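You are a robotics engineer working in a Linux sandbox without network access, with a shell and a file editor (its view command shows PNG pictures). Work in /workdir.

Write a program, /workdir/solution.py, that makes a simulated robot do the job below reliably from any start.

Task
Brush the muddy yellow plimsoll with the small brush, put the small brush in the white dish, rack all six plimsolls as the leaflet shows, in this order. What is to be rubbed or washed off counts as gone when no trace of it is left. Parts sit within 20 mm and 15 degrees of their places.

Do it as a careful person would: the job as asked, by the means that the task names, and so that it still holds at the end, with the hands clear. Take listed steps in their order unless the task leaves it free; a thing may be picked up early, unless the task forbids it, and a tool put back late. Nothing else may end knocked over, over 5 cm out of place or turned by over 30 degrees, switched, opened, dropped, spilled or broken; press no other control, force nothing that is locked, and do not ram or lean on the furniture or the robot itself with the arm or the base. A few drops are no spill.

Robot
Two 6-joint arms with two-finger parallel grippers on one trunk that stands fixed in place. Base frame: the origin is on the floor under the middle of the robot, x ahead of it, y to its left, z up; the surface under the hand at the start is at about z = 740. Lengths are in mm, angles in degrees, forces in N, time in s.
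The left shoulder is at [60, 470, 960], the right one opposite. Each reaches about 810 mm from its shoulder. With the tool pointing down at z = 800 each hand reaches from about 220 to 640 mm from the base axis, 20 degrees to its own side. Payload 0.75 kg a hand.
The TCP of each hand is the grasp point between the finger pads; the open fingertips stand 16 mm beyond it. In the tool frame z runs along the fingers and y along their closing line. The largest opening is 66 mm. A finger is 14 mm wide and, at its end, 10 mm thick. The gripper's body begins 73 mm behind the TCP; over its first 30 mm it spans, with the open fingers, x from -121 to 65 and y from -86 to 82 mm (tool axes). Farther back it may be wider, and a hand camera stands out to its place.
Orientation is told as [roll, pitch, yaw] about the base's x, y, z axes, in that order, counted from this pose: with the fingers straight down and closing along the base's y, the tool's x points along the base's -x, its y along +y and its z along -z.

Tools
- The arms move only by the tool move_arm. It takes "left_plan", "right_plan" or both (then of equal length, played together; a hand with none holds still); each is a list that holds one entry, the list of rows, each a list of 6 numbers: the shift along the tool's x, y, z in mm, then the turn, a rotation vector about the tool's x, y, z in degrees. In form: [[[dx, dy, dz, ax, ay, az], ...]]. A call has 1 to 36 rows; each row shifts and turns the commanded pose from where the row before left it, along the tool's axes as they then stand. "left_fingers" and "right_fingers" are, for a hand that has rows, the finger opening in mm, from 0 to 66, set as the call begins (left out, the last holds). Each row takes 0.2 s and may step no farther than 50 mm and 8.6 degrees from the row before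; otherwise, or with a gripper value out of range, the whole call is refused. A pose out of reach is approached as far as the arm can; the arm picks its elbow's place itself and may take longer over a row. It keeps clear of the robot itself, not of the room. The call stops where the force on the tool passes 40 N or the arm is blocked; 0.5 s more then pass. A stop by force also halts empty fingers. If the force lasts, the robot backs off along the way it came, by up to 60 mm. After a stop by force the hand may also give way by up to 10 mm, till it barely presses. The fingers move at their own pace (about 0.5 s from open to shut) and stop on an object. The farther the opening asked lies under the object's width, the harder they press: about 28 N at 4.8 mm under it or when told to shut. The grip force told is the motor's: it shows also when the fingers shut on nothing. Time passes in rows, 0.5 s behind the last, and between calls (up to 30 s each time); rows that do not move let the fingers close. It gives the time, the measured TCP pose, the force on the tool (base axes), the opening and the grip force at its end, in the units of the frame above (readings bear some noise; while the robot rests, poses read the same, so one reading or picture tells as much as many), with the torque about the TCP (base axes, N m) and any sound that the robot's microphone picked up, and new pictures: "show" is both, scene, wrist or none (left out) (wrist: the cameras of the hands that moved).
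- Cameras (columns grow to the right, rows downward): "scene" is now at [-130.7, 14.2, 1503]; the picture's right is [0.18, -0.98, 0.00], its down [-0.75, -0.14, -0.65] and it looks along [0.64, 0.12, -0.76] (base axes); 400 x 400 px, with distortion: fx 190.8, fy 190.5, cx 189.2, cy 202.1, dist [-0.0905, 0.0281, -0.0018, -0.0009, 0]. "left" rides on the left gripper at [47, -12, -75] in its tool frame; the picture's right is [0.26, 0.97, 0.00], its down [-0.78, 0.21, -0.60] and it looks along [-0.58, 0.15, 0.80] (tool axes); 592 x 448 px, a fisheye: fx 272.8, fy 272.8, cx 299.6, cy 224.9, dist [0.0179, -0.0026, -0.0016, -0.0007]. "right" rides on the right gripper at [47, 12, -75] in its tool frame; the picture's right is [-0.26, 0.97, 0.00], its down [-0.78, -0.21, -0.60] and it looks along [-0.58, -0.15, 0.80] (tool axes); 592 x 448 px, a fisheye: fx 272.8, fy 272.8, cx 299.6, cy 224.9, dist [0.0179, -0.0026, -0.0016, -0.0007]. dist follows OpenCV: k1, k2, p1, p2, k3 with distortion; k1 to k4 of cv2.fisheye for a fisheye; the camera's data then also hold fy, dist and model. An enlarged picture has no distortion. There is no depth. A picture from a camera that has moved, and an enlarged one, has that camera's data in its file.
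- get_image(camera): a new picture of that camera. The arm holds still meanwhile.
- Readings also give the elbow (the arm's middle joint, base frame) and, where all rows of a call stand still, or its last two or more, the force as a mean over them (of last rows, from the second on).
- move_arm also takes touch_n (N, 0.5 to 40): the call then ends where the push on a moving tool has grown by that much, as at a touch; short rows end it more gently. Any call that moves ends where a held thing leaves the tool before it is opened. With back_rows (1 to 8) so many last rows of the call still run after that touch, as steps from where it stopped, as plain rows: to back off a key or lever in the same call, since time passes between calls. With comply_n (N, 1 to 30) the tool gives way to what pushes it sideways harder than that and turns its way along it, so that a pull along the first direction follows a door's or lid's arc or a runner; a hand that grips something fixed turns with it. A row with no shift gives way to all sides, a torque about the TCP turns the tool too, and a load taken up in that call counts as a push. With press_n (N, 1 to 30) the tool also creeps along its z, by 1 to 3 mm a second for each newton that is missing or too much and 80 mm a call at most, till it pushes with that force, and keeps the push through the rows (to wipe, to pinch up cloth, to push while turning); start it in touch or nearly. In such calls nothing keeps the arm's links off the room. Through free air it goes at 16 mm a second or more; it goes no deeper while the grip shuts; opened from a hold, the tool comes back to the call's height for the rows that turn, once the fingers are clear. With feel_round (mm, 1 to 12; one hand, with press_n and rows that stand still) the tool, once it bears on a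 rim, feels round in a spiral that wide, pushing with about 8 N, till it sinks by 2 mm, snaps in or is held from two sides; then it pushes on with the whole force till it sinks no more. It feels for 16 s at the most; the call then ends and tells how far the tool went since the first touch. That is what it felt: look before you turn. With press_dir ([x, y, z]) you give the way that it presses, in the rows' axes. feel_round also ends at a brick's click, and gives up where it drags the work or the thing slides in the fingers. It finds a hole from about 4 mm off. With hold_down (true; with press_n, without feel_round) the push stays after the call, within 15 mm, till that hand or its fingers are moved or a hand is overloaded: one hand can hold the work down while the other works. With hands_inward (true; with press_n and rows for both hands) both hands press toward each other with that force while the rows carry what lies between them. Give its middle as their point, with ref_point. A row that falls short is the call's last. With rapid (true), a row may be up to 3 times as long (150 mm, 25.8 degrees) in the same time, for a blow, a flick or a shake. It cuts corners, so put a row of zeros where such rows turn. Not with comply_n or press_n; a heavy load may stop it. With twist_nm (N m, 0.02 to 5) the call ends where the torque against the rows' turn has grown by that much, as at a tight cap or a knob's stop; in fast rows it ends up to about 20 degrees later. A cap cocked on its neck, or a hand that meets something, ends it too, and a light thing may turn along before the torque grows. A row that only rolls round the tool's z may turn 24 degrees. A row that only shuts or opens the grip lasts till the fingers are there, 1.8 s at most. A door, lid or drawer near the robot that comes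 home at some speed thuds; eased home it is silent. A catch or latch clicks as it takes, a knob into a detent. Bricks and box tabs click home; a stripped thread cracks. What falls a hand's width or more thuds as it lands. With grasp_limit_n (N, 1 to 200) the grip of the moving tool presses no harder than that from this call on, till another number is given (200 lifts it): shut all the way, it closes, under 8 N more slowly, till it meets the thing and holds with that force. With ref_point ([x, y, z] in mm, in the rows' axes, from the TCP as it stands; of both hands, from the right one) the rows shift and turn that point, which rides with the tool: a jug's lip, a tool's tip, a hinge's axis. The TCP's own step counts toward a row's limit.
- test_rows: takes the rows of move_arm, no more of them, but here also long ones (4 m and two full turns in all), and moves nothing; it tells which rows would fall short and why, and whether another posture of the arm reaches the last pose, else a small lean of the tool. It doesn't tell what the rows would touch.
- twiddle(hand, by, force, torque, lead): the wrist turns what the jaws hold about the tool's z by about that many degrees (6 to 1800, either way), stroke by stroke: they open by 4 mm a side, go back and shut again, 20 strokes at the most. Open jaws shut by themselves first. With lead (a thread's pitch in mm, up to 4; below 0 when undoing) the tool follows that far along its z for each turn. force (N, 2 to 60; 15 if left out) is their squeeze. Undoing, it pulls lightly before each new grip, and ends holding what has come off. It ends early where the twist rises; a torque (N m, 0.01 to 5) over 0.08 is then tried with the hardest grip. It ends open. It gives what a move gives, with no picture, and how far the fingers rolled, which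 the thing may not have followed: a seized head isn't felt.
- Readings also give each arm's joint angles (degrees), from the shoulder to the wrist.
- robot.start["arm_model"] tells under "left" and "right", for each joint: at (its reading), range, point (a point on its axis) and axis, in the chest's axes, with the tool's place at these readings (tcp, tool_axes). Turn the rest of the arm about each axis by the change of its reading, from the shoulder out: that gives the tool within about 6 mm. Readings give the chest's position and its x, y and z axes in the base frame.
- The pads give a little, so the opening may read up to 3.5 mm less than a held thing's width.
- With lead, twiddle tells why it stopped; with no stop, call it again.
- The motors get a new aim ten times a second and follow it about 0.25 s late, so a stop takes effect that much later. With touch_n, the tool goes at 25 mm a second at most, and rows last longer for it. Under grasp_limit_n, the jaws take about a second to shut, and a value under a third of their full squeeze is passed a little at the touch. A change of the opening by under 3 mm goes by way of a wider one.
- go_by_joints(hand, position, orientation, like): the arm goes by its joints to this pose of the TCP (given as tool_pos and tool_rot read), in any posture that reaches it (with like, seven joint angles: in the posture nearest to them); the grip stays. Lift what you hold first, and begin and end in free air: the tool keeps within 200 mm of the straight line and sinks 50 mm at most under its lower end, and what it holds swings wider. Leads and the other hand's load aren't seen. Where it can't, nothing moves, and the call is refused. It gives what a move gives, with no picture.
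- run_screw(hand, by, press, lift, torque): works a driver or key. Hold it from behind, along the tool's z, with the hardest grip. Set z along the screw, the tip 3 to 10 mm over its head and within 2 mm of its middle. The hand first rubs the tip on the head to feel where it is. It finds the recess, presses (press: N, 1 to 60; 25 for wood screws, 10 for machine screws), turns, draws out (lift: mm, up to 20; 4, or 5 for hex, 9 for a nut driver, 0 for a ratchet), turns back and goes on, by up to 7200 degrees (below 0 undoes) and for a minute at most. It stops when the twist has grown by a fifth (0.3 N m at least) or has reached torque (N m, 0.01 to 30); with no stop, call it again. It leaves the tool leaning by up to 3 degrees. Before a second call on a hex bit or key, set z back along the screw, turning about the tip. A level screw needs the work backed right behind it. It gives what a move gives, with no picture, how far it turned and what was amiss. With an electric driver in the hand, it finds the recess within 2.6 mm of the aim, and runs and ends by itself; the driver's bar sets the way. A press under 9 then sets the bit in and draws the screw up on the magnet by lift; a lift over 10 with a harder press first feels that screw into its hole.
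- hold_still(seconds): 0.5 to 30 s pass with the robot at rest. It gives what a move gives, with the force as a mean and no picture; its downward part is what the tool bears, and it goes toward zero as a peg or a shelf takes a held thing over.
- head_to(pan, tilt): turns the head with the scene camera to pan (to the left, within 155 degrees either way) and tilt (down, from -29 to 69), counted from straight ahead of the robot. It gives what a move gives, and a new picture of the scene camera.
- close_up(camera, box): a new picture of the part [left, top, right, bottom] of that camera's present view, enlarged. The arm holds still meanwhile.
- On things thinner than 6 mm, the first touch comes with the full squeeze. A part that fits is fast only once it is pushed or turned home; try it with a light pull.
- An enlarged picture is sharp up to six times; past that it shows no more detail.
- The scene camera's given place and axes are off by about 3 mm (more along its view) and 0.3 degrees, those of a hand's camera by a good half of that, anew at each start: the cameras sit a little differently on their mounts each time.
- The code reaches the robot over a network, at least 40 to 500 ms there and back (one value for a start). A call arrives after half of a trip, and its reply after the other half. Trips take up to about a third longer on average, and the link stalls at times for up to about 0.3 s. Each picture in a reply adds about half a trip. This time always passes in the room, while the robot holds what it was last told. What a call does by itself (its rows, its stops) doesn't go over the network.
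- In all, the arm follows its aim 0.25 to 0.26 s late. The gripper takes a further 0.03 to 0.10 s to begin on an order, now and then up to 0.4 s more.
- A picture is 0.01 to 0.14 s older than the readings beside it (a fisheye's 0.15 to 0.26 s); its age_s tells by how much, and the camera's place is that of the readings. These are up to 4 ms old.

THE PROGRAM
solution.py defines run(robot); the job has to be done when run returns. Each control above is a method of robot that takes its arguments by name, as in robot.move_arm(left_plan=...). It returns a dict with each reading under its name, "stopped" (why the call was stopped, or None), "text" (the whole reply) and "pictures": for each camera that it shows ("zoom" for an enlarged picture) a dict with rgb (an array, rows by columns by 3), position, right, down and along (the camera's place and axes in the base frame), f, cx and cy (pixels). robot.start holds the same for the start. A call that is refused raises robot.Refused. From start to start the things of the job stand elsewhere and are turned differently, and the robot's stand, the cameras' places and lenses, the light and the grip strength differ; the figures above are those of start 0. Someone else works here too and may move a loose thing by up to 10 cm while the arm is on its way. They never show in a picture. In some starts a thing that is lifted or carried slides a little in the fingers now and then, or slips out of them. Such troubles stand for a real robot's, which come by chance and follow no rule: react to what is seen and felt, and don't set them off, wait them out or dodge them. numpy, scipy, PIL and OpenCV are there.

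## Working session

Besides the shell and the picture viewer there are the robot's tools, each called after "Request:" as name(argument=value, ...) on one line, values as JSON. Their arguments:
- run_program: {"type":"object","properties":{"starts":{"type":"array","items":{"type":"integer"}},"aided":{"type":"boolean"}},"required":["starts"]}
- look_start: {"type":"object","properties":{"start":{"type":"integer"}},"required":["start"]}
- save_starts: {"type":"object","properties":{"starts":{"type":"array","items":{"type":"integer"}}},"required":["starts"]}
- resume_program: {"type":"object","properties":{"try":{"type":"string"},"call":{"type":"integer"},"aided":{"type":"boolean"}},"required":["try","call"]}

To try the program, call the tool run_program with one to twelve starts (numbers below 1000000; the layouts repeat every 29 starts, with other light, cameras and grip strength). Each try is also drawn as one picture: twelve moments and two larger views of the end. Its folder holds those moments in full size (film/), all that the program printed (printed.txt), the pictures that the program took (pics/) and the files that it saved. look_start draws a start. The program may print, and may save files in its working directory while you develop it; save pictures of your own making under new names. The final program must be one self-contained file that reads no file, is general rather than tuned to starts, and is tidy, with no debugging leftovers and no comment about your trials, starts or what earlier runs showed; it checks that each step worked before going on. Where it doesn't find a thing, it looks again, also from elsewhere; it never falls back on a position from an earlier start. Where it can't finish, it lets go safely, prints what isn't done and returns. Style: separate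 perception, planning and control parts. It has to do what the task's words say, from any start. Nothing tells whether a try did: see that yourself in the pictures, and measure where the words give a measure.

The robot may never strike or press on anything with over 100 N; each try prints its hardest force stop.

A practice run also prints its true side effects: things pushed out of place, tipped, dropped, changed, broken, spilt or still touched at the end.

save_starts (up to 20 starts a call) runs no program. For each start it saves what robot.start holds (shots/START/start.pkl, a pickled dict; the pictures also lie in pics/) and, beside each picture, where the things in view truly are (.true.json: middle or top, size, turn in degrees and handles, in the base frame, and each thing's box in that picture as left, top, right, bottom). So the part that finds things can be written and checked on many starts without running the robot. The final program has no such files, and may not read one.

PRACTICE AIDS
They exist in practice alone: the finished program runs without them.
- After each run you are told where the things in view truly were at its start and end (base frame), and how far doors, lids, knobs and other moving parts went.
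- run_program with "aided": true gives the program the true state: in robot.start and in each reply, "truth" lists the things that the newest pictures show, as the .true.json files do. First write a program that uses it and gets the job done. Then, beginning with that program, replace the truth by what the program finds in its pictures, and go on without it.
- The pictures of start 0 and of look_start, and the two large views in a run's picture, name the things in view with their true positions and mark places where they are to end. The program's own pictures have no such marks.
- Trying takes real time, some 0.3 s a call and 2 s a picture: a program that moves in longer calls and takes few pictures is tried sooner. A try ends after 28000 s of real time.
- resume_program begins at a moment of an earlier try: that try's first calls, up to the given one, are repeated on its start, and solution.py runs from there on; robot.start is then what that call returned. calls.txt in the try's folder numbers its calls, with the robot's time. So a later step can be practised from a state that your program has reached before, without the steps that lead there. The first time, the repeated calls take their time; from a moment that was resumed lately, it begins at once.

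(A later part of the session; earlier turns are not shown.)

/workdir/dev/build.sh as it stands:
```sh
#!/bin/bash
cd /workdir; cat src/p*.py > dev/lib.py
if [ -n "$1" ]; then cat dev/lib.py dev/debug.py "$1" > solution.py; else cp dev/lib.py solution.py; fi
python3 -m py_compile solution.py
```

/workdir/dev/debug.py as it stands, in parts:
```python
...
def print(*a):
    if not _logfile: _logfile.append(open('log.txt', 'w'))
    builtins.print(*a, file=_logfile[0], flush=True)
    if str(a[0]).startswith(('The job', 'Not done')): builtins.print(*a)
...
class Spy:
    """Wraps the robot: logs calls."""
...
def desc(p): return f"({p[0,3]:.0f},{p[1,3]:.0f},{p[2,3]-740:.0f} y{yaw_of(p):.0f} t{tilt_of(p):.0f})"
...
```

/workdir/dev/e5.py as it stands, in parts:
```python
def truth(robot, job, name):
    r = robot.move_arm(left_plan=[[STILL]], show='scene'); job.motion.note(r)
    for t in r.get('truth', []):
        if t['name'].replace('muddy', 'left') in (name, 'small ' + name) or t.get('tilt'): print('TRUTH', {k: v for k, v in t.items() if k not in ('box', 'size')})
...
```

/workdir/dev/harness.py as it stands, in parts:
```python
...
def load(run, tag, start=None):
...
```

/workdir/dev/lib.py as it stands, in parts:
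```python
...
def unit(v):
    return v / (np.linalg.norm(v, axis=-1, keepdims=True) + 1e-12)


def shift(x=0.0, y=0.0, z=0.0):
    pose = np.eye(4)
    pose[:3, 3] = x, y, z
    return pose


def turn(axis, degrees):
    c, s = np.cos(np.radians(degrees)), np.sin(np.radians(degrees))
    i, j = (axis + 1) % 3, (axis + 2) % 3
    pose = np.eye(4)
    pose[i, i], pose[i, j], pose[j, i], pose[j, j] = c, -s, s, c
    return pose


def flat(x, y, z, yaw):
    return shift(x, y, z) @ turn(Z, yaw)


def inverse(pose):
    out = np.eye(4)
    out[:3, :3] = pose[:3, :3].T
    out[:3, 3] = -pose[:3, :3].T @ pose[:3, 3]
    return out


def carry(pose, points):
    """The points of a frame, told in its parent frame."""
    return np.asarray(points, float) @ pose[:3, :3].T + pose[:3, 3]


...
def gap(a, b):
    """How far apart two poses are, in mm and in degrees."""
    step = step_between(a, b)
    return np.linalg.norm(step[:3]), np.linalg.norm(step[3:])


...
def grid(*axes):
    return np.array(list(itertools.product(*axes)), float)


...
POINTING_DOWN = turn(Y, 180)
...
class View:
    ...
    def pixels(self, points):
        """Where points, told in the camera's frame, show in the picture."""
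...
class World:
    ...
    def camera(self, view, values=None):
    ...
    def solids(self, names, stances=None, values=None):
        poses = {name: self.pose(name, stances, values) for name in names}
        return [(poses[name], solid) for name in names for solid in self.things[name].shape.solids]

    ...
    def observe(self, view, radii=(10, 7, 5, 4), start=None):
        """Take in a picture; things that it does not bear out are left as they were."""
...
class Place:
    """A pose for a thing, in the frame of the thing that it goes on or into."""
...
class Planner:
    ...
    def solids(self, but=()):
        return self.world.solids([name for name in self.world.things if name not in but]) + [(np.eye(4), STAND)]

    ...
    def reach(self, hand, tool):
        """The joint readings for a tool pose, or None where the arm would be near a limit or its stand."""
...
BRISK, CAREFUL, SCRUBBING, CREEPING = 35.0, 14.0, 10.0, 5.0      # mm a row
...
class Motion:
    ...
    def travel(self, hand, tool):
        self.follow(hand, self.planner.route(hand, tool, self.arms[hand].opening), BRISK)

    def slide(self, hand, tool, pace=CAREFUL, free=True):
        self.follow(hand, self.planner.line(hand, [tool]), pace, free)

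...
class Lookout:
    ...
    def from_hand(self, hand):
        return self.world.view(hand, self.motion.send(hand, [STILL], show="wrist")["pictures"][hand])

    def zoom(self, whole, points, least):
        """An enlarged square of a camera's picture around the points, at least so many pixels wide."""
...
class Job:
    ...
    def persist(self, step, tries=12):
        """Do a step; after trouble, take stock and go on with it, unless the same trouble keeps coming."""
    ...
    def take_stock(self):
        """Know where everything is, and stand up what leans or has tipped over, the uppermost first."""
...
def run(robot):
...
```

Request:
run_program(starts=[145,146,147,148,149,150,151,152,153,154,155,156])

```text
start 145: the program ran to its end; ended at 939 s after 311 calls; force stops 0; side effects: none; picture: runs/042_start145/film.png
truly, at the start (base frame, mm): small brush middle [523.0, -98.0, 756.0], turned 12.0 degrees; muddy yellow plimsoll middle [358.0, 151.0, 763.0], turned -169.0 degrees; dish top [439.0, -258.0, 744.0], turned -53.0 degrees; left red plimsoll middle [359.0, -121.0, 763.0], turned 8.0 degrees; right red plimsoll middle [359.0, 399.0, 763.0], turned -173.0 degrees; right yellow plimsoll middle [365.0, 254.0, 763.0], turned 171.0 degrees; left blue plimsoll middle [334.0, 25.0, 763.0], turned 171.0 degrees; right blue plimsoll middle [394.0, 552.0, 763.0], turned 3.0 degrees; white dish middle [439.0, -258.0, 748.0], turned -53.0 degrees
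truly, at the end (base frame, mm): small brush middle [441.0, -256.0, 760.0], turned 37.0 degrees; muddy yellow plimsoll middle [533.0, 238.0, 825.0], turned 0.0 degrees; dish top [439.0, -258.0, 744.0], turned -53.0 degrees; left red plimsoll middle [535.0, 403.0, 825.0], turned 0.0 degrees; right red plimsoll middle [535.0, 329.0, 825.0], turned 1.0 degrees; right yellow plimsoll middle [532.0, 167.0, 825.0], turned -1.0 degrees; left blue plimsoll middle [533.0, 71.0, 825.0], turned 0.0 degrees; right blue plimsoll middle [533.0, 0.0, 825.0], turned 0.0 degrees
trouble: not where it was: the brush
trouble: the left hand can't reach that far
The job is done.

start 146: the program ran to its end; ended at 741 s after 278 calls; force stops 0; side effects: none; picture: runs/042_start146/film.png
truly, at the start (base frame, mm): small brush middle [530.0, -119.0, 756.0], turned -16.0 degrees; muddy yellow plimsoll middle [363.0, 146.0, 763.0], turned -177.0 degrees; dish top [504.0, -239.0, 744.0], turned -76.0 degrees; left red plimsoll middle [369.0, -89.0, 763.0], turned 22.0 degrees; right red plimsoll middle [367.0, 394.0, 763.0], turned -165.0 degrees; right yellow plimsoll middle [364.0, 270.0, 763.0], turned -148.0 degrees; left blue plimsoll middle [358.0, 42.0, 763.0], turned -177.0 degrees; right blue plimsoll middle [384.0, 559.0, 763.0], turned 31.0 degrees; white dish middle [504.0, -239.0, 748.0], turned -76.0 degrees
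truly, at the end (base frame, mm): small brush middle [505.0, -240.0, 760.0], turned -167.0 degrees; muddy yellow plimsoll middle [535.0, 237.0, 825.0], turned 0.0 degrees; dish top [504.0, -239.0, 744.0], turned -76.0 degrees; left red plimsoll middle [533.0, 403.0, 825.0], turned 1.0 degrees; right red plimsoll middle [536.0, 331.0, 825.0], turned 0.0 degrees; right yellow plimsoll middle [533.0, 165.0, 825.0], turned 0.0 degrees; left blue plimsoll middle [533.0, 70.0, 825.0], turned 0.0 degrees; right blue plimsoll middle [534.0, -3.0, 825.0], turned 1.0 degrees
The job is done.

start 147: the program ran to its end; ended at 1088 s after 348 calls; force stops 1, the hardest at 40 N; side effects: none; picture: runs/042_start147/film.png
truly, at the start (base frame, mm): small brush middle [503.0, -131.0, 756.0], turned 0.0 degrees; muddy yellow plimsoll middle [348.0, 166.0, 763.0], turned 173.0 degrees; dish top [427.0, -253.0, 744.0], turned -90.0 degrees; left red plimsoll middle [342.0, -143.0, 763.0], turned -10.0 degrees; right red plimsoll middle [360.0, 397.0, 763.0], turned 179.0 degrees; right yellow plimsoll middle [360.0, 252.0, 763.0], turned 178.0 degrees; left blue plimsoll middle [337.0, 22.0, 763.0], turned 174.0 degrees; right blue plimsoll middle [437.0, 589.0, 763.0], turned 24.0 degrees; white dish middle [427.0, -253.0, 748.0], turned -90.0 degrees
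truly, at the end (base frame, mm): small brush middle [429.0, -253.0, 760.0], turned -179.0 degrees; muddy yellow plimsoll middle [531.0, 237.0, 825.0], turned 0.0 degrees; dish top [427.0, -253.0, 744.0], turned -89.0 degrees; left red plimsoll middle [532.0, 403.0, 825.0], turned 0.0 degrees; right red plimsoll middle [536.0, 327.0, 825.0], turned 0.0 degrees; right yellow plimsoll middle [531.0, 162.0, 825.0], turned 0.0 degrees; left blue plimsoll middle [535.0, 75.0, 825.0], turned -6.0 degrees; right blue plimsoll middle [532.0, -5.0, 825.0], turned -2.0 degrees
trouble: not where it was: the left red plimsoll
trouble: the left arm stopped: stopped in row 10 (left hand): the held thing left the tool; the commanded pose is now the measured one
the left yellow plimsoll has slipped out of the left hand
trouble: the right blue plimsoll has slid in the left hand
trouble: the left arm stopped: stopped in row 7 (left hand): the held thing left the tool; the commanded pose is now the measured one
the right blue plimsoll has slipped out of the left hand
trouble: the left arm stopped: stopped in row 19 (left hand): the force on the tool passed its limit at 40 N (the readings are from after the stop); the commanded pose is now the measured one
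trouble: the right blue plimsoll can't be made out in the left hand
The job is done.

start 148: the program ran to its end; ended at 877 s after 313 calls; force stops 0; side effects: none; picture: runs/042_start148/film.png
truly, at the start (base frame, mm): small brush middle [483.0, 56.0, 756.0], turned 13.0 degrees; muddy yellow plimsoll middle [305.0, 187.0, 763.0], turned -178.0 degrees; dish top [535.0, -214.0, 744.0], turned -93.0 degrees; left red plimsoll middle [300.0, -115.0, 763.0], turned 8.0 degrees; right red plimsoll middle [299.0, 451.0, 763.0], turned 165.0 degrees; right yellow plimsoll middle [277.0, 281.0, 763.0], turned -171.0 degrees; left blue plimsoll middle [307.0, 31.0, 763.0], turned -170.0 degrees; right blue plimsoll middle [319.0, 598.0, 763.0], turned 12.0 degrees; white dish middle [535.0, -214.0, 748.0], turned -93.0 degrees; plimsoll leaflet middle [737.0, 177.0, 873.0], turned -88.0 degrees
truly, at the end (base frame, mm): small brush middle [533.0, -215.0, 760.0], turned -3.0 degrees; muddy yellow plimsoll middle [483.0, 287.0, 825.0], turned 0.0 degrees; dish top [535.0, -214.0, 744.0], turned -93.0 degrees; left red plimsoll middle [484.0, 453.0, 825.0], turned 0.0 degrees; right red plimsoll middle [484.0, 379.0, 825.0], turned 1.0 degrees; right yellow plimsoll middle [486.0, 215.0, 825.0], turned 0.0 degrees; left blue plimsoll middle [487.0, 122.0, 825.0], turned -1.0 degrees; right blue plimsoll middle [483.0, 50.0, 825.0], turned 0.0 degrees
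The job is done.

start 149: the program ran to its end; ended at 890 s after 304 calls; force stops 0; side effects: none; picture: runs/042_start149/film.png
truly, at the start (base frame, mm): small brush middle [484.0, -105.0, 756.0], turned -25.0 degrees; muddy yellow plimsoll middle [345.0, 183.0, 763.0], turned 177.0 degrees; dish top [570.0, -251.0, 744.0], turned -109.0 degrees; left red plimsoll middle [334.0, -66.0, 763.0], turned 0.0 degrees; right red plimsoll middle [364.0, 389.0, 763.0], turned 162.0 degrees; right yellow plimsoll middle [338.0, 263.0, 763.0], turned -178.0 degrees; left blue plimsoll middle [327.0, 63.0, 763.0], turned 172.0 degrees; right blue plimsoll middle [391.0, 551.0, 763.0], turned -37.0 degrees; white dish middle [570.0, -251.0, 748.0], turned -109.0 degrees; plimsoll leaflet middle [748.0, 276.0, 873.0], turned -91.0 degrees
truly, at the end (base frame, mm): small brush middle [569.0, -251.0, 760.0], turned 159.0 degrees; muddy yellow plimsoll middle [535.0, 236.0, 825.0], turned -1.0 degrees; dish top [570.0, -251.0, 744.0], turned -109.0 degrees; left red plimsoll middle [532.0, 401.0, 825.0], turned 0.0 degrees; right red plimsoll middle [535.0, 328.0, 825.0], turned 0.0 degrees; right yellow plimsoll middle [531.0, 162.0, 825.0], turned 0.0 degrees; left blue plimsoll middle [534.0, 71.0, 825.0], turned 0.0 degrees; right blue plimsoll middle [532.0, -1.0, 825.0], turned 0.0 degrees
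trouble: the brush can't be made out in the right hand
trouble: the left arm stopped: stopped in row 10 (left hand): the held thing left the tool; the commanded pose is now the measured one
the right red plimsoll has slipped out of the left hand
trouble: the left arm stopped: stopped in row 9 (left hand): the held thing left the tool; the commanded pose is now the measured one
the right red plimsoll has slipped out of the left hand
The job is done.

start 150: the program ran to its end; ended at 1264 s after 380 calls; force stops 0; side effects: none; picture: runs/042_start150/film.png
truly, at the start (base frame, mm): small brush middle [487.0, -112.0, 756.0], turned -8.0 degrees; muddy yellow plimsoll middle [376.0, 149.0, 763.0], turned 178.0 degrees; dish top [574.0, -268.0, 744.0], turned -69.0 degrees; left red plimsoll middle [336.0, -80.0, 763.0], turned 13.0 degrees; right red plimsoll middle [367.0, 401.0, 763.0], turned -176.0 degrees; right yellow plimsoll middle [493.0, 248.0, 763.0], turned 173.0 degrees; left blue plimsoll middle [368.0, 40.0, 763.0], turned 167.0 degrees; right blue plimsoll middle [401.0, 539.0, 763.0], turned 22.0 degrees; white dish middle [574.0, -268.0, 748.0], turned -69.0 degrees
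truly, at the end (base frame, mm): small brush middle [575.0, -267.0, 760.0], turned -160.0 degrees; muddy yellow plimsoll middle [376.0, 150.0, 763.0], turned 178.0 degrees; dish top [574.0, -268.0, 744.0], turned -69.0 degrees; left red plimsoll middle [536.0, 402.0, 825.0], turned 0.0 degrees; right red plimsoll middle [536.0, 328.0, 825.0], turned 0.0 degrees; right yellow plimsoll middle [489.0, 234.0, 763.0], turned 146.0 degrees; left blue plimsoll middle [368.0, 40.0, 763.0], turned 167.0 degrees; right blue plimsoll middle [401.0, 539.0, 763.0], turned 22.0 degrees
trouble: the left red plimsoll has slid in the left hand
trouble: no way was found to move the right yellow plimsoll
trouble: no way was found to move the right yellow plimsoll
trouble: no way was found to move the right yellow plimsoll
trouble: no way was found to move the right yellow plimsoll
Not done: rack the yellow plimsolls; rack the blue plimsolls; see that all is in its place

start 151: the program ran to its end; ended at 709 s after 243 calls; force stops 0; side effects: none; picture: runs/042_start151/film.png
truly, at the start (base frame, mm): small brush middle [540.0, -41.0, 756.0], turned -10.0 degrees; muddy yellow plimsoll middle [313.0, 158.0, 763.0], turned 174.0 degrees; dish top [453.0, -207.0, 744.0], turned -84.0 degrees; left red plimsoll middle [299.0, -55.0, 763.0], turned 2.0 degrees; right red plimsoll middle [309.0, 436.0, 763.0], turned 164.0 degrees; right yellow plimsoll middle [312.0, 323.0, 763.0], turned -165.0 degrees; left blue plimsoll middle [287.0, 47.0, 763.0], turned 172.0 degrees; right blue plimsoll middle [359.0, 606.0, 763.0], turned 27.0 degrees; white dish middle [453.0, -207.0, 748.0], turned -84.0 degrees
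truly, at the end (base frame, mm): small brush middle [453.0, -208.0, 760.0], turned 5.0 degrees; muddy yellow plimsoll middle [485.0, 287.0, 825.0], turned 0.0 degrees; dish top [453.0, -207.0, 744.0], turned -84.0 degrees; left red plimsoll middle [483.0, 454.0, 825.0], turned 1.0 degrees; right red plimsoll middle [487.0, 379.0, 825.0], turned 0.0 degrees; right yellow plimsoll middle [483.0, 214.0, 825.0], turned 0.0 degrees; left blue plimsoll middle [486.0, 123.0, 825.0], turned 0.0 degrees; right blue plimsoll middle [484.0, 49.0, 825.0], turned 0.0 degrees
trouble: the left hand can't reach that far
The job is done.

start 152: the program ran to its end; ended at 810 s after 276 calls; force stops 0; side effects: none; picture: runs/042_start152/film.png
truly, at the start (base frame, mm): small brush middle [513.0, -110.0, 756.0], turned -10.0 degrees; muddy yellow plimsoll middle [382.0, 115.0, 763.0], turned 158.0 degrees; dish top [466.0, -221.0, 744.0], turned -79.0 degrees; left red plimsoll middle [353.0, -109.0, 763.0], turned 4.0 degrees; right red plimsoll middle [337.0, 392.0, 763.0], turned 179.0 degrees; right yellow plimsoll middle [348.0, 269.0, 763.0], turned -168.0 degrees; left blue plimsoll middle [337.0, -1.0, 763.0], turned -171.0 degrees; right blue plimsoll middle [415.0, 522.0, 763.0], turned 14.0 degrees; white dish middle [466.0, -221.0, 748.0], turned -79.0 degrees; plimsoll leaflet middle [726.0, 105.0, 873.0], turned -85.0 degrees
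truly, at the end (base frame, mm): small brush middle [467.0, -219.0, 760.0], turned -171.0 degrees; muddy yellow plimsoll middle [534.0, 238.0, 825.0], turned 0.0 degrees; dish top [466.0, -221.0, 744.0], turned -79.0 degrees; left red plimsoll middle [535.0, 402.0, 825.0], turned 1.0 degrees; right red plimsoll middle [535.0, 329.0, 825.0], turned 0.0 degrees; right yellow plimsoll middle [533.0, 165.0, 825.0], turned 0.0 degrees; left blue plimsoll middle [531.0, 71.0, 825.0], turned 1.0 degrees; right blue plimsoll middle [532.0, -3.0, 825.0], turned 0.0 degrees
trouble: the right arm stopped: stopped in row 10 (right hand): the held thing left the tool; the commanded pose is now the measured one
the brush has slipped out of the right hand
The job is done.

start 153: the program ran to its end; ended at 950 s after 325 calls; force stops 0; side effects: none; picture: runs/042_start153/film.png
truly, at the start (base frame, mm): small brush middle [554.0, -137.0, 756.0], turned 9.0 degrees; muddy yellow plimsoll middle [422.0, 4.0, 763.0], turned -165.0 degrees; dish top [622.0, -379.0, 744.0], turned -108.0 degrees; left red plimsoll middle [385.0, -263.0, 763.0], turned 15.0 degrees; right red plimsoll middle [400.0, 260.0, 763.0], turned 165.0 degrees; right yellow plimsoll middle [414.0, 119.0, 763.0], turned 178.0 degrees; left blue plimsoll middle [402.0, -139.0, 763.0], turned 170.0 degrees; right blue plimsoll middle [427.0, 431.0, 763.0], turned -5.0 degrees; white dish middle [622.0, -379.0, 748.0], turned -108.0 degrees
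truly, at the end (base frame, mm): small brush middle [620.0, -377.0, 760.0], turned -19.0 degrees; muddy yellow plimsoll middle [581.0, 84.0, 825.0], turned 0.0 degrees; dish top [622.0, -379.0, 744.0], turned -108.0 degrees; left red plimsoll middle [582.0, 251.0, 825.0], turned 0.0 degrees; right red plimsoll middle [584.0, 180.0, 825.0], turned 0.0 degrees; right yellow plimsoll middle [583.0, 13.0, 825.0], turned 0.0 degrees; left blue plimsoll middle [583.0, -79.0, 825.0], turned 0.0 degrees; right blue plimsoll middle [584.0, -150.0, 825.0], turned 1.0 degrees
trouble: the left red plimsoll lies otherwise than was thought
The job is done.

start 154: the program ran to its end; ended at 648 s after 229 calls; force stops 0; side effects: none; picture: runs/042_start154/film.png
truly, at the start (base frame, mm): small brush middle [601.0, -115.0, 756.0], turned 6.0 degrees; muddy yellow plimsoll middle [369.0, 118.0, 763.0], turned 175.0 degrees; dish top [546.0, -262.0, 744.0], turned -56.0 degrees; left red plimsoll middle [335.0, -105.0, 763.0], turned 6.0 degrees; right red plimsoll middle [338.0, 369.0, 763.0], turned -172.0 degrees; right yellow plimsoll middle [359.0, 255.0, 763.0], turned -156.0 degrees; left blue plimsoll middle [329.0, 4.0, 763.0], turned 168.0 degrees; right blue plimsoll middle [346.0, 560.0, 763.0], turned -40.0 degrees; white dish middle [546.0, -262.0, 748.0], turned -56.0 degrees; plimsoll leaflet middle [750.0, 232.0, 873.0], turned -87.0 degrees
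truly, at the end (base frame, mm): small brush middle [545.0, -261.0, 760.0], turned 33.0 degrees; muddy yellow plimsoll middle [533.0, 238.0, 825.0], turned 0.0 degrees; dish top [546.0, -262.0, 744.0], turned -56.0 degrees; left red plimsoll middle [532.0, 401.0, 825.0], turned 0.0 degrees; right red plimsoll middle [537.0, 331.0, 825.0], turned 0.0 degrees; right yellow plimsoll middle [533.0, 164.0, 825.0], turned -1.0 degrees; left blue plimsoll middle [533.0, 72.0, 825.0], turned 1.0 degrees; right blue plimsoll middle [532.0, -3.0, 825.0], turned 0.0 degrees
trouble: the right red plimsoll lies otherwise than was thought
The job is done.

start 155: the program ran to its end; ended at 721 s after 259 calls; force stops 0; side effects: none; picture: runs/042_start155/film.png
truly, at the start (base frame, mm): small brush middle [613.0, -133.0, 756.0], turned -24.0 degrees; muddy yellow plimsoll middle [369.0, 136.0, 763.0], turned -170.0 degrees; dish top [453.0, -239.0, 744.0], turned -62.0 degrees; left red plimsoll middle [328.0, -97.0, 763.0], turned 10.0 degrees; right red plimsoll middle [374.0, 386.0, 763.0], turned -157.0 degrees; right yellow plimsoll middle [352.0, 258.0, 763.0], turned -168.0 degrees; left blue plimsoll middle [338.0, 2.0, 763.0], turned 168.0 degrees; right blue plimsoll middle [453.0, 551.0, 763.0], turned -27.0 degrees; white dish middle [453.0, -239.0, 748.0], turned -62.0 degrees
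truly, at the end (base frame, mm): small brush middle [455.0, -239.0, 760.0], turned -153.0 degrees; muddy yellow plimsoll middle [533.0, 236.0, 825.0], turned 0.0 degrees; dish top [453.0, -239.0, 744.0], turned -62.0 degrees; left red plimsoll middle [532.0, 401.0, 825.0], turned 0.0 degrees; right red plimsoll middle [532.0, 331.0, 825.0], turned 0.0 degrees; right yellow plimsoll middle [534.0, 163.0, 825.0], turned 1.0 degrees; left blue plimsoll middle [533.0, 71.0, 825.0], turned 0.0 degrees; right blue plimsoll middle [534.0, 1.0, 825.0], turned 0.0 degrees
trouble: the right arm stopped: stopped in row 10 (right hand): the held thing left the tool; the commanded pose is now the measured one
the left red plimsoll has slipped out of the right hand
trouble: the left arm stopped: stopped in row 11 (left hand): the held thing left the tool; the commanded pose is now the measured one
the right yellow plimsoll has slipped out of the left hand
The job is done.

start 156: the program ran to its end; ended at 806 s after 280 calls; force stops 0; side effects: none; picture: runs/042_start156/film.png
truly, at the start (base frame, mm): small brush middle [571.0, -155.0, 756.0], turned -11.0 degrees; muddy yellow plimsoll middle [311.0, 79.0, 763.0], turned -179.0 degrees; dish top [496.0, -288.0, 744.0], turned -114.0 degrees; left red plimsoll middle [297.0, -205.0, 763.0], turned 3.0 degrees; right red plimsoll middle [285.0, 355.0, 763.0], turned -167.0 degrees; right yellow plimsoll middle [313.0, 198.0, 763.0], turned -161.0 degrees; left blue plimsoll middle [293.0, -37.0, 763.0], turned 179.0 degrees; right blue plimsoll middle [406.0, 460.0, 763.0], turned -15.0 degrees; white dish middle [496.0, -288.0, 748.0], turned -114.0 degrees
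truly, at the end (base frame, mm): small brush middle [496.0, -288.0, 760.0], turned -25.0 degrees; muddy yellow plimsoll middle [484.0, 186.0, 825.0], turned 0.0 degrees; dish top [496.0, -288.0, 744.0], turned -114.0 degrees; left red plimsoll middle [483.0, 351.0, 825.0], turned 0.0 degrees; right red plimsoll middle [484.0, 278.0, 825.0], turned 1.0 degrees; right yellow plimsoll middle [482.0, 113.0, 825.0], turned 1.0 degrees; left blue plimsoll middle [484.0, 21.0, 825.0], turned 0.0 degrees; right blue plimsoll middle [482.0, -50.0, 825.0], turned 1.0 degrees
The job is done.
```

```bash
cd /workdir && cp solution.py bak/solution_042.py; ls runs/042_start146 runs/042_start146/film; ls runs/042_start146/pics | head -60; grep -n close_up runs/042_start146/calls.txt | head -30
```

```text
runs/042_start146:
calls.txt
film
film.png
pics
printed.txt
solution.py

runs/042_start146/film:
00_0s.png
01_28s.png
02_61s.png
03_106s.png
04_136s.png
05_176s.png
06_240s.png
07_308s.png
08_387s.png
09_491s.png
10_613s.png
11_741s.png
000_left.json
000_left.png
000_right.json
000_right.png
000_scene.json
000_scene.png
006_zoom.json
006_zoom.png
007_zoom.json
007_zoom.png
009_zoom.json
009_zoom.png
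010_zoom.json
010_zoom.png
011_zoom.json
011_zoom.png
013_zoom.json
013_zoom.png
014_zoom.json
014_zoom.png
016_zoom.json
016_zoom.png
019_left.json
019_left.png
022_left.json
022_left.png
025_left.json
025_left.png
029_right.json
029_right.png
032_right.json
032_right.png
035_right.json
035_right.png
038_zoom.json
038_zoom.png
039_zoom.json
039_zoom.png
042_right.json
042_right.png
044_right.json
044_right.png
051_right.json
051_right.png
054_right.json
054_right.png
056_right.json
056_right.png
062_right.json
062_right.png
065_right.json
065_right.png
067_right.json
067_right.png
072_right.json
072_right.png
076_right.json
076_right.png
077_zoom.json
077_zoom.png
5:5 11.3 s close_up
6:6 14.4 s close_up
7:7 16.1 s close_up
8:8 17.1 s close_up
9:9 20.9 s close_up
10:10 25.3 s close_up
11:11 27.7 s close_up
12:12 29.6 s close_up
27:27 81.1 s close_up
28:28 82.2 s close_up
58:58 171.6 s close_up
67:67 197.1 s close_up
76:76 222.6 s close_up
85:85 247.0 s close_up
94:94 271.6 s close_up
103:103 296.2 s close_up
275:275 737.0 s close_up
276:276 737.8 s close_up
277:277 739.1 s close_up
278:278 740.6 s close_up
```

```bash
cd /workdir && cat runs/042_start146/pics/077_zoom.json; cat > dev/toes2.py <<'EOF'
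"""First and last hand close-up of each clean run."""
import sys, glob, json, cv2, numpy as np
tiles=[]
for d in sorted(sum((glob.glob(f'runs/{a}*') for a in sys.argv[1:]), [])):
    zs=[]
    for f in sorted(glob.glob(d+'/pics/*_zoom.json')):
        j=json.load(open(f))
        pos=j.get('position') or j.get('pos')
        if pos[2]<1300: zs.append(f.replace('.json','.png'))
    for f in (zs[:1]+zs[-1:] if zs else [None,None]):
        im=cv2.resize(cv2.imread(f),(250,250),interpolation=cv2.INTER_AREA) if f else np.zeros((250,250,3),np.uint8)
        g=np.percentile(im,99); im=np.clip(im*(245/max(g,1)),0,255).astype(np.uint8)
        cv2.putText(im,d.split('start')[1]+f' n={len(zs)}',(4,16),0,0.5,(0,255,0),1); tiles.append(im)
while len(tiles)%6: tiles.append(tiles[0]*0)
cv2.imwrite('dev/m.png',np.vstack([np.hstack(tiles[k:k+6]) for k in range(0,len(tiles),6)]))
EOF
python3 dev/toes2.py 042
```

```text
{"position": [215.2, 63.1, 979.5], "right": [0.9763, -0.2159, 0.0186], "down": [-0.2155, -0.9763, -0.0226], "along": [0.0231, 0.0182, -0.9996], "f": 906.2, "cx": -61.3, "cy": 819.0, "age_s": 0.239}
```

View /workdir/dev/m.png

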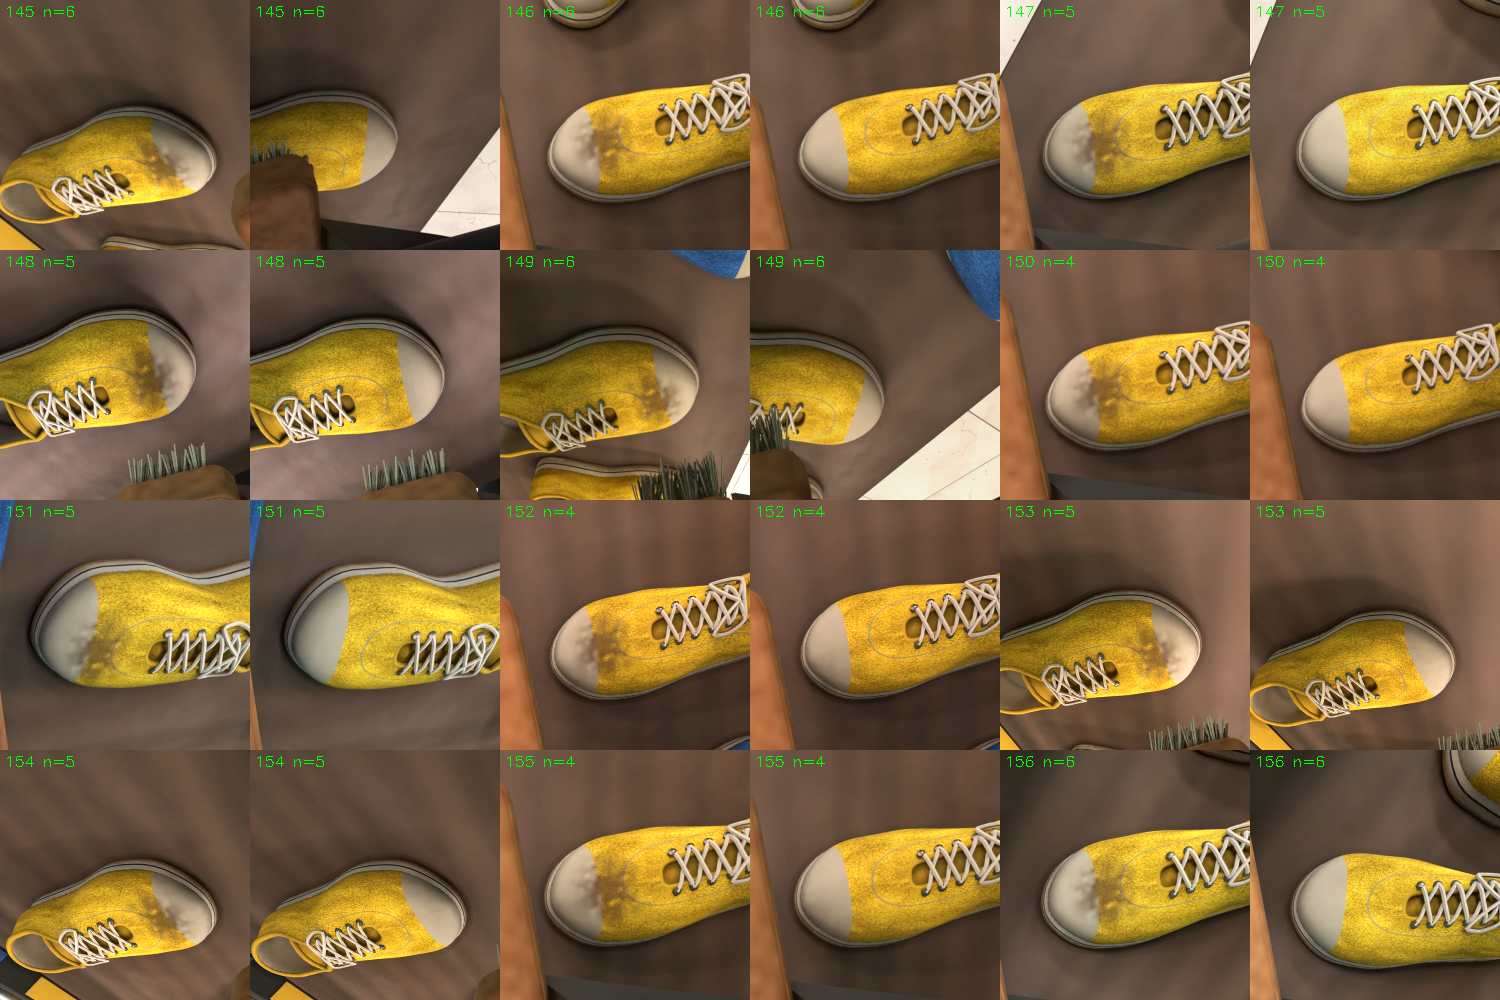

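View /workdir/runs/042_start147/film.png

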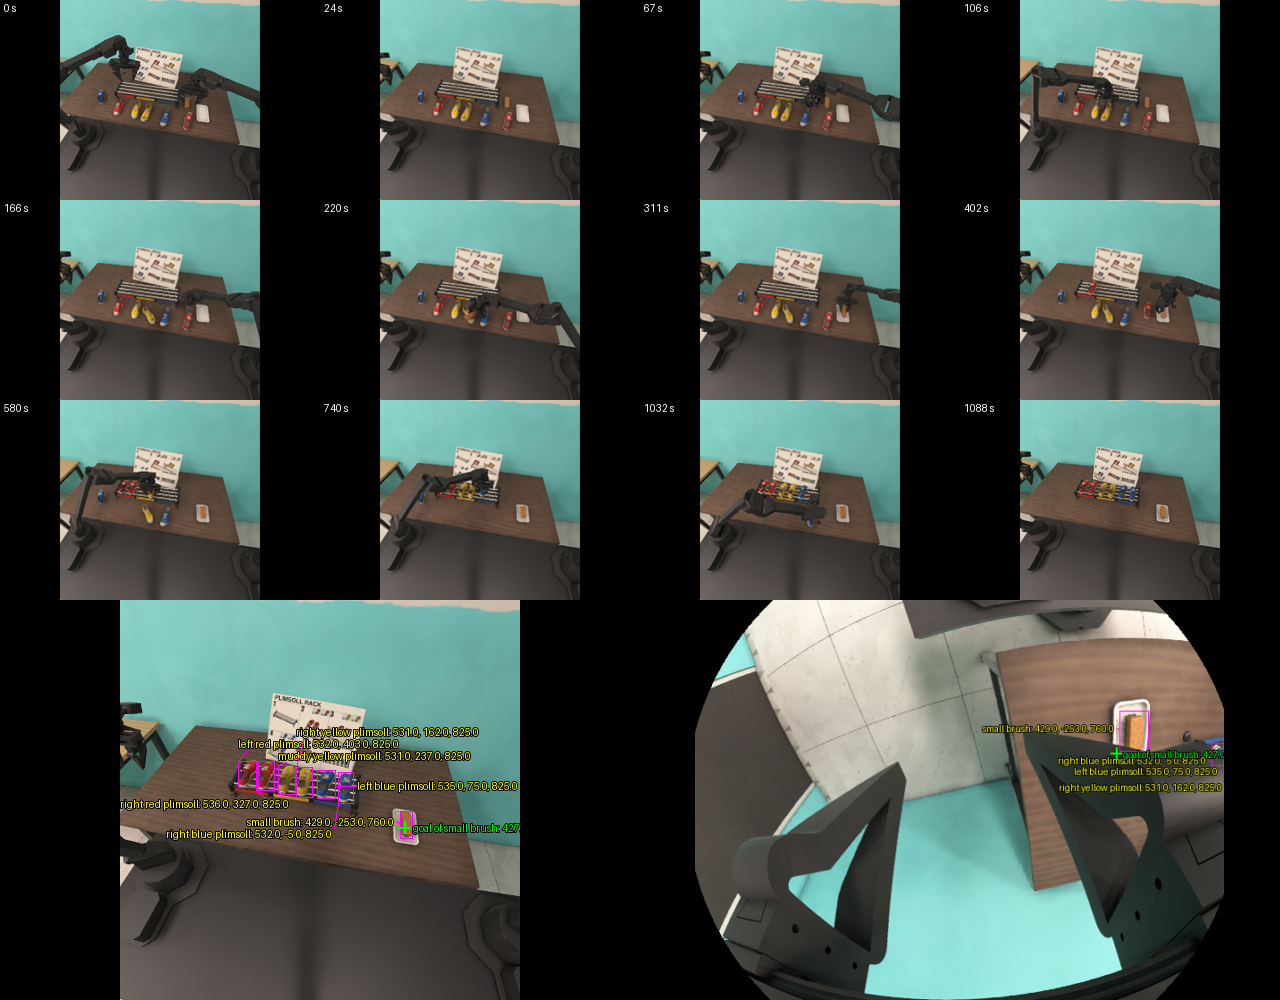

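View /workdir/runs/042_start150/film.png

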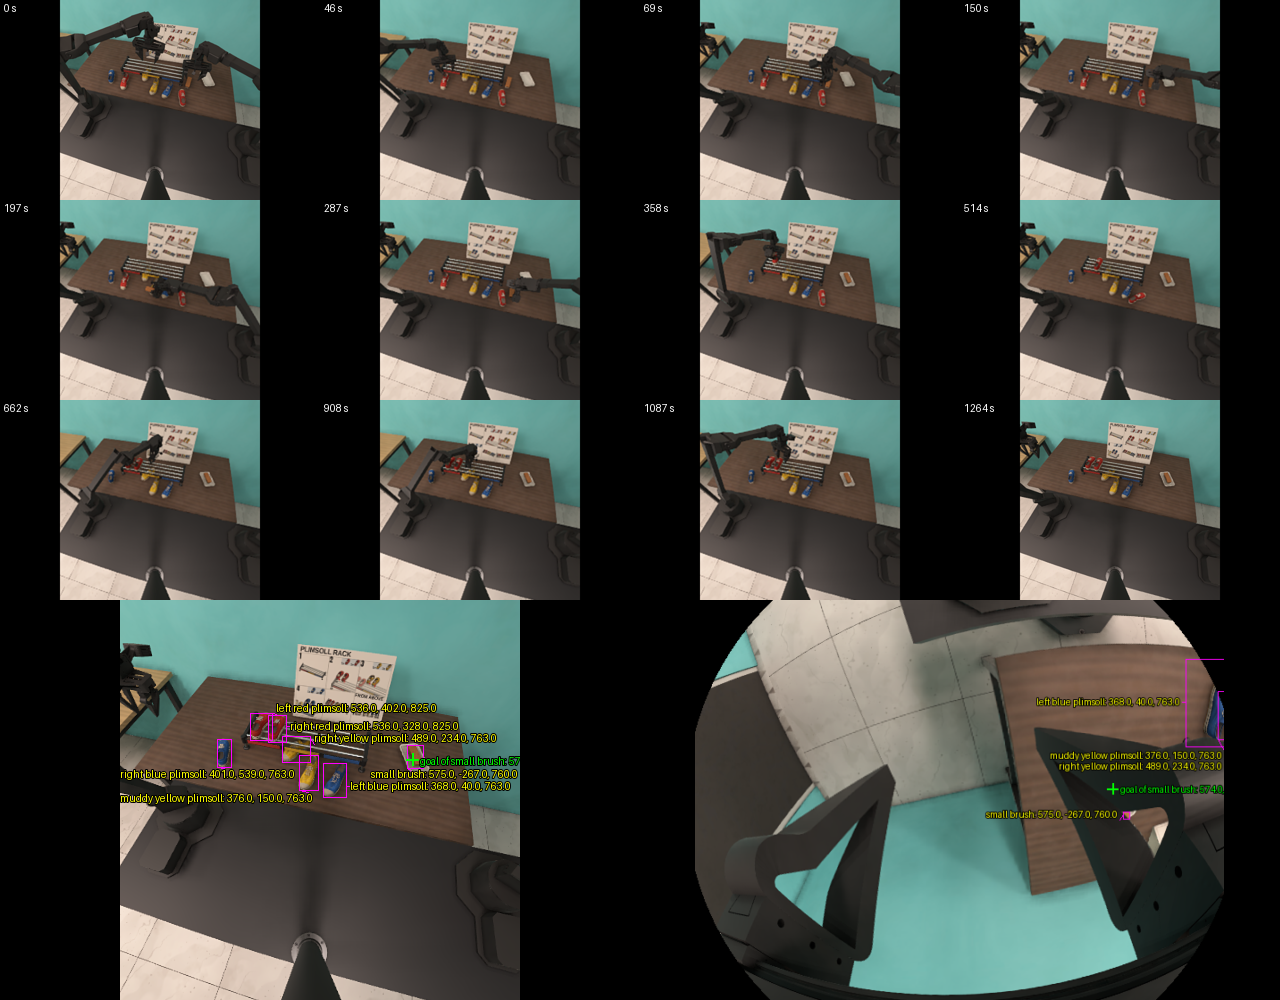

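```bash
cd /workdir && cat > dev/e21.py <<'EOF'
def solid_lines(world, view, im, scale=1):
    cam = inverse(world.camera(view))
    for pose, solid in world.solids(['rack']):
        P = carry(pose, solid.corners)
        for a in P:
            for b in P:
                if np.sum(abs(carry(inverse(pose), a) - carry(inverse(pose), b)) > 0.5) == 1 and len(P) == 8:
                    q = carry(cam, np.linspace(a, b, 60))
                    for uv in view.pixels(q[unit(q)[:, 2] > 0.2]):
                        cv2.circle(im, tuple(np.clip(np.round(uv), -999, 9999).astype(int)), 0, (0, 255, 0), -1)
def run(robot):
    job = Job(Spy(robot))
    job.take_stock()
    w, m, l, p = job.world, job.motion, job.lookout, job.planner
    rack = w.pose('rack')
    print('RACK', desc(rack), 'LEAF', desc(w.pose('leaflet')))
    k = 0
    for x, y, z, rx, yaw in ((533, 560, 850, -45, 90), (533, 545, 820, -65, 90), (533, 545, 820, -65, -90), (533, 560, 850, -45, -90)):
        tool = shift(x, y, z) @ turn(X, rx) @ turn(Z, yaw) @ POINTING_DOWN
        print(tool[:3, 2], p.reach('left', tool))
        if p.reach('left', tool) is None: continue
        try:
            m.travel('left', tool)
        except Trouble as t:
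            print(t); continue
        v = l.from_hand('left'); w.observe(v)
        z = l.zoom(v, carry(rack, grid((-85, 85), [255], (0, 70))), 100)
        for tag, view in (('w', v), ('z', z)):
            im = view.rgb.copy(); solid_lines(w, view, im); cv2.imwrite(f'side{k}{tag}.png', np.hstack([view.rgb, im])[:, :, ::-1])
        k += 1
    print('The job: looked')
EOF
./dev/build.sh dev/e21.py
```

```text
(no output)
```

Request:
run_program(starts=[92], aided=true)

```text
start 92: the program ran to its end; ended at 98 s after 37 calls; force stops 0; side effects: none; picture: runs/043_start92/film.png
truly, at the start (base frame, mm): small brush middle [487.0, -112.0, 756.0], turned -8.0 degrees; muddy yellow plimsoll middle [376.0, 149.0, 763.0], turned 178.0 degrees; dish top [574.0, -268.0, 744.0], turned -69.0 degrees; left red plimsoll middle [336.0, -80.0, 763.0], turned 13.0 degrees; right red plimsoll middle [367.0, 401.0, 763.0], turned -176.0 degrees; right yellow plimsoll middle [493.0, 248.0, 763.0], turned 173.0 degrees; left blue plimsoll middle [368.0, 40.0, 763.0], turned 167.0 degrees; right blue plimsoll middle [401.0, 539.0, 763.0], turned 22.0 degrees
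truly, at the end (base frame, mm): small brush middle [487.0, -112.0, 756.0], turned -8.0 degrees; muddy yellow plimsoll middle [376.0, 149.0, 763.0], turned 178.0 degrees; left red plimsoll middle [336.0, -80.0, 763.0], turned 13.0 degrees; right red plimsoll middle [367.0, 401.0, 763.0], turned -176.0 degrees; right yellow plimsoll middle [493.0, 248.0, 763.0], turned 173.0 degrees; left blue plimsoll middle [368.0, 40.0, 763.0], turned 167.0 degrees; right blue plimsoll middle [401.0, 539.0, 763.0], turned 22.0 degrees
The job: looked
```

```bash
cd /workdir && grep -E "^(RACK|\[|STOCK|no|the)" runs/043_start92/log.txt; ls runs/043_start92/side*; python3 -c "
import cv2,glob,numpy as np
ims=[cv2.imread(f) for f in sorted(glob.glob('runs/043_start92/side*'))]
ims=[cv2.resize(i,(1184,int(i.shape[0]*1184/i.shape[1]))) for i in ims]
cv2.imwrite('dev/m.png',np.vstack(ims[:4]))"
```

```text
STOCK rack(529,201,0 y0 t0) leaflet(722,107,0 y3 t0) dish(573,-267,-0 y21 t1) lrp(334,-81,0 y13 t0) rrp(363,401,0 y-176 t0) lyp(373,149,-0 y179 t0) ryp(489,248,-0 y173 t0) lbp(366,40,-0 y167 t0) rbp(396,539,-0 y22 t0) brush(485,-111,0 y-7 t0)
RACK (529,201,0 y0 t0) LEAF (722,107,0 y3 t0)
[ 0.  -0.7 -0.7] [-27.3  47.4  67.4  43.2  90.2  57.3]
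[ 0.  -0.9 -0.4] [-29.2  60.2  59.9  57.4 100.5  53.8]
[ 0.  -0.9 -0.4] [ -29.2   60.3   60.    57.5  100.3 -126.1]
[ 0.  -0.7 -0.7] [ -26.9   48.4   65.7   43.1   90.9 -121.4]
runs/043_start92/side0w.png
runs/043_start92/side0z.png
runs/043_start92/side1w.png
runs/043_start92/side1z.png
runs/043_start92/side2w.png
runs/043_start92/side2z.png
runs/043_start92/side3w.png
runs/043_start92/side3z.png
```

View /workdir/dev/m.png

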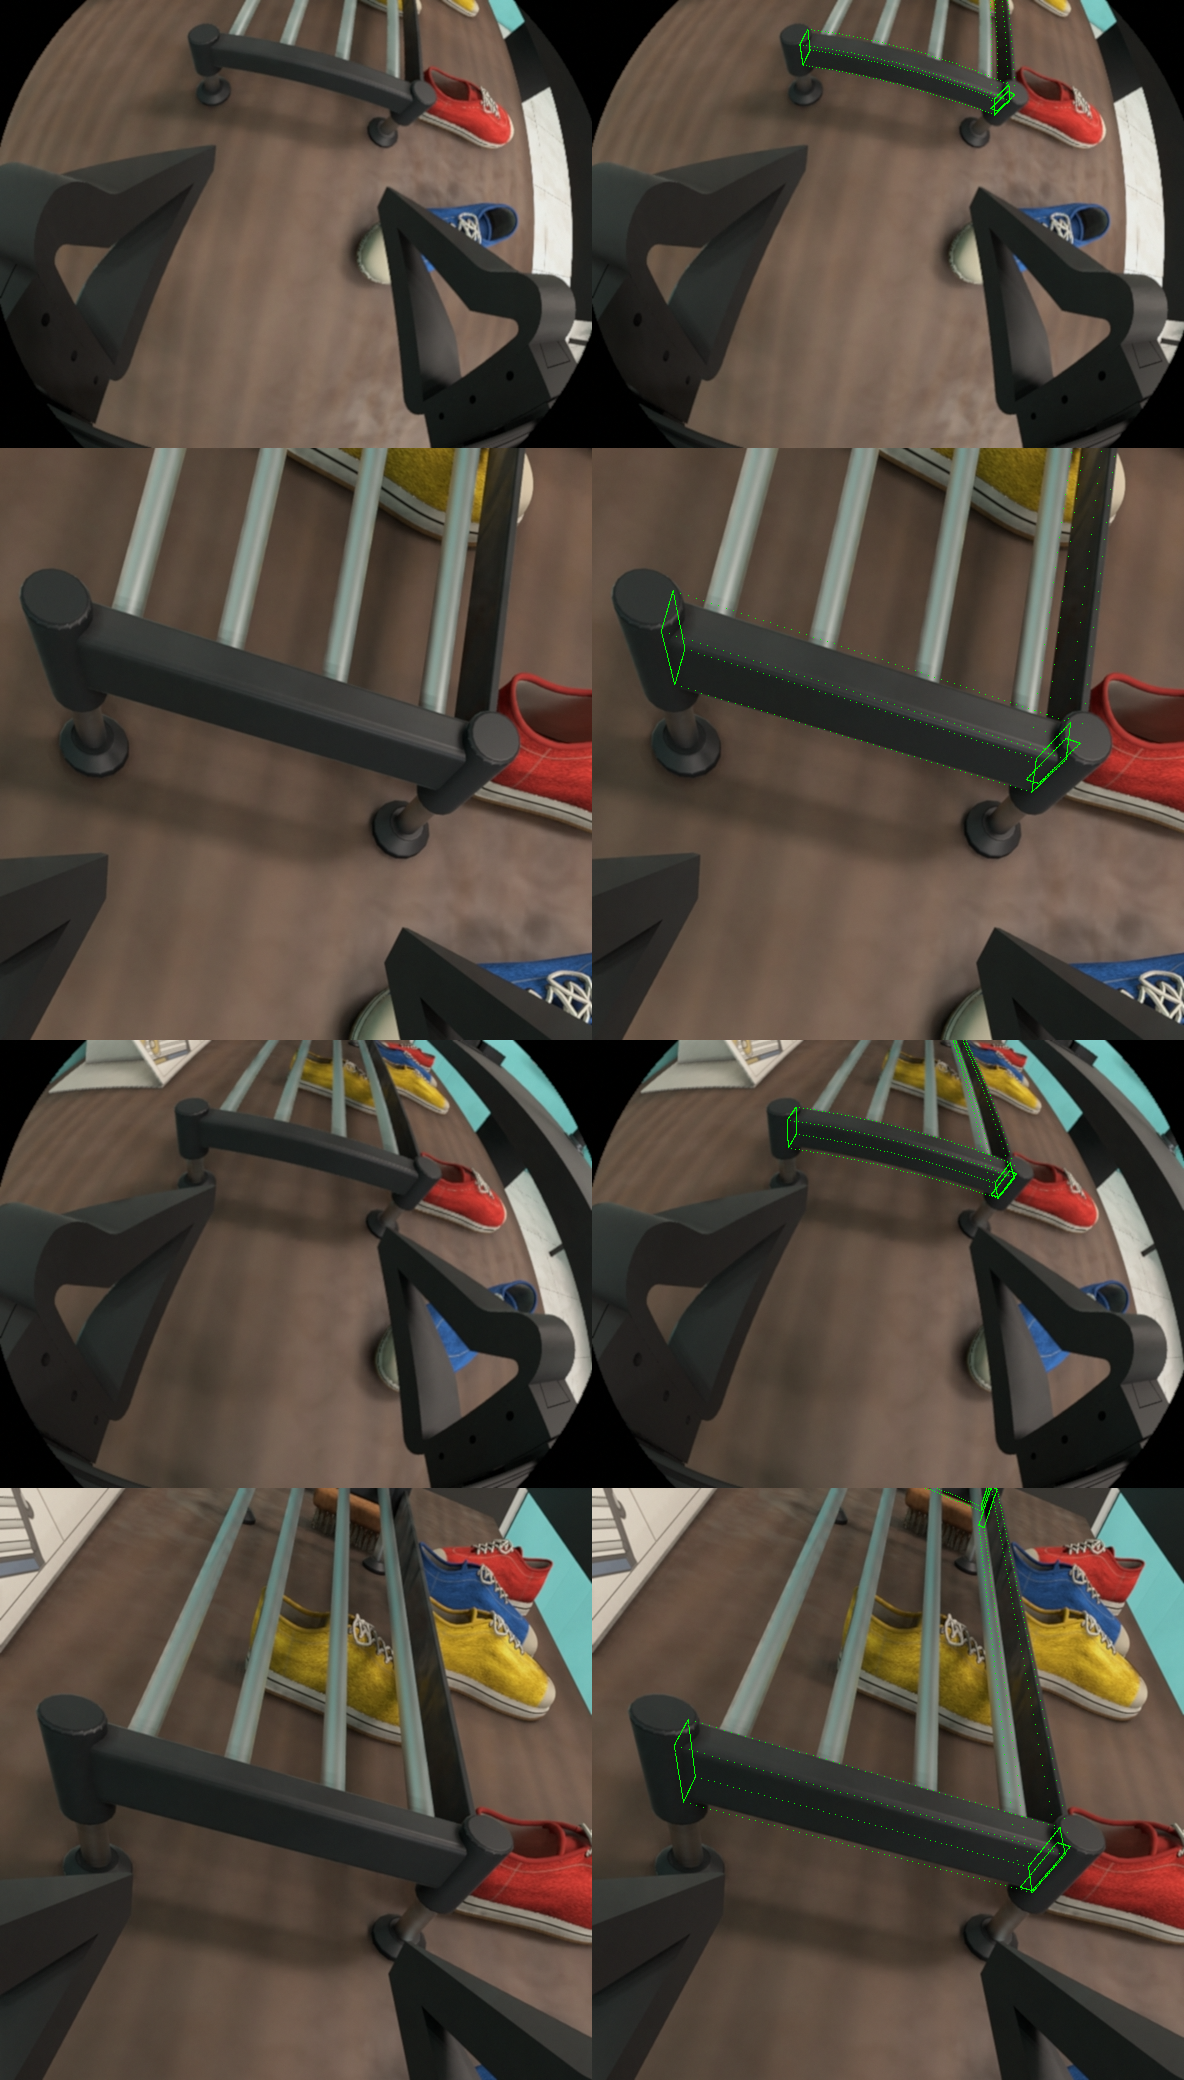

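```bash
cd /workdir && cat > dev/e22.py <<'EOF'
def run(robot):
    spy = Spy(robot)
    job = Job(spy)
    job.take_stock()
    w, m, l, p = job.world, job.motion, job.lookout, job.planner
    n = 'right blue plimsoll'
    job.persist(partial(job.move, n, [Place('rack', flat(0, 355, 0, 90))]))
    rack = w.pose('rack')
    m.arms['left'].opening = 10
    tool = lambda y, z: rack @ shift(0, y, z) @ turn(Z, 90) @ POINTING_DOWN
    m.travel('left', tool(455, 100))
    m.slide('left', tool(455, 24))
    for y in range(440, 330, -10):
        m.slide('left', tool(y, 24), CREEPING, free=False)
        l.from_hand('left')
        print('AT', y, desc(w.tool('left')), m.reading['left_ft_force'], spy.truth.get(n, {}).get('centre'), spy.truth.get(n, {}).get('turn'))
        if gap(w.tool('left'), tool(y, 24))[0] > 12: break
    m.slide('left', tool(y + 30, 24)); m.slide('left', tool(y + 30, 100))
    print('The job: looked')
EOF
./dev/build.sh dev/e22.py
```

```text
(no output)
```

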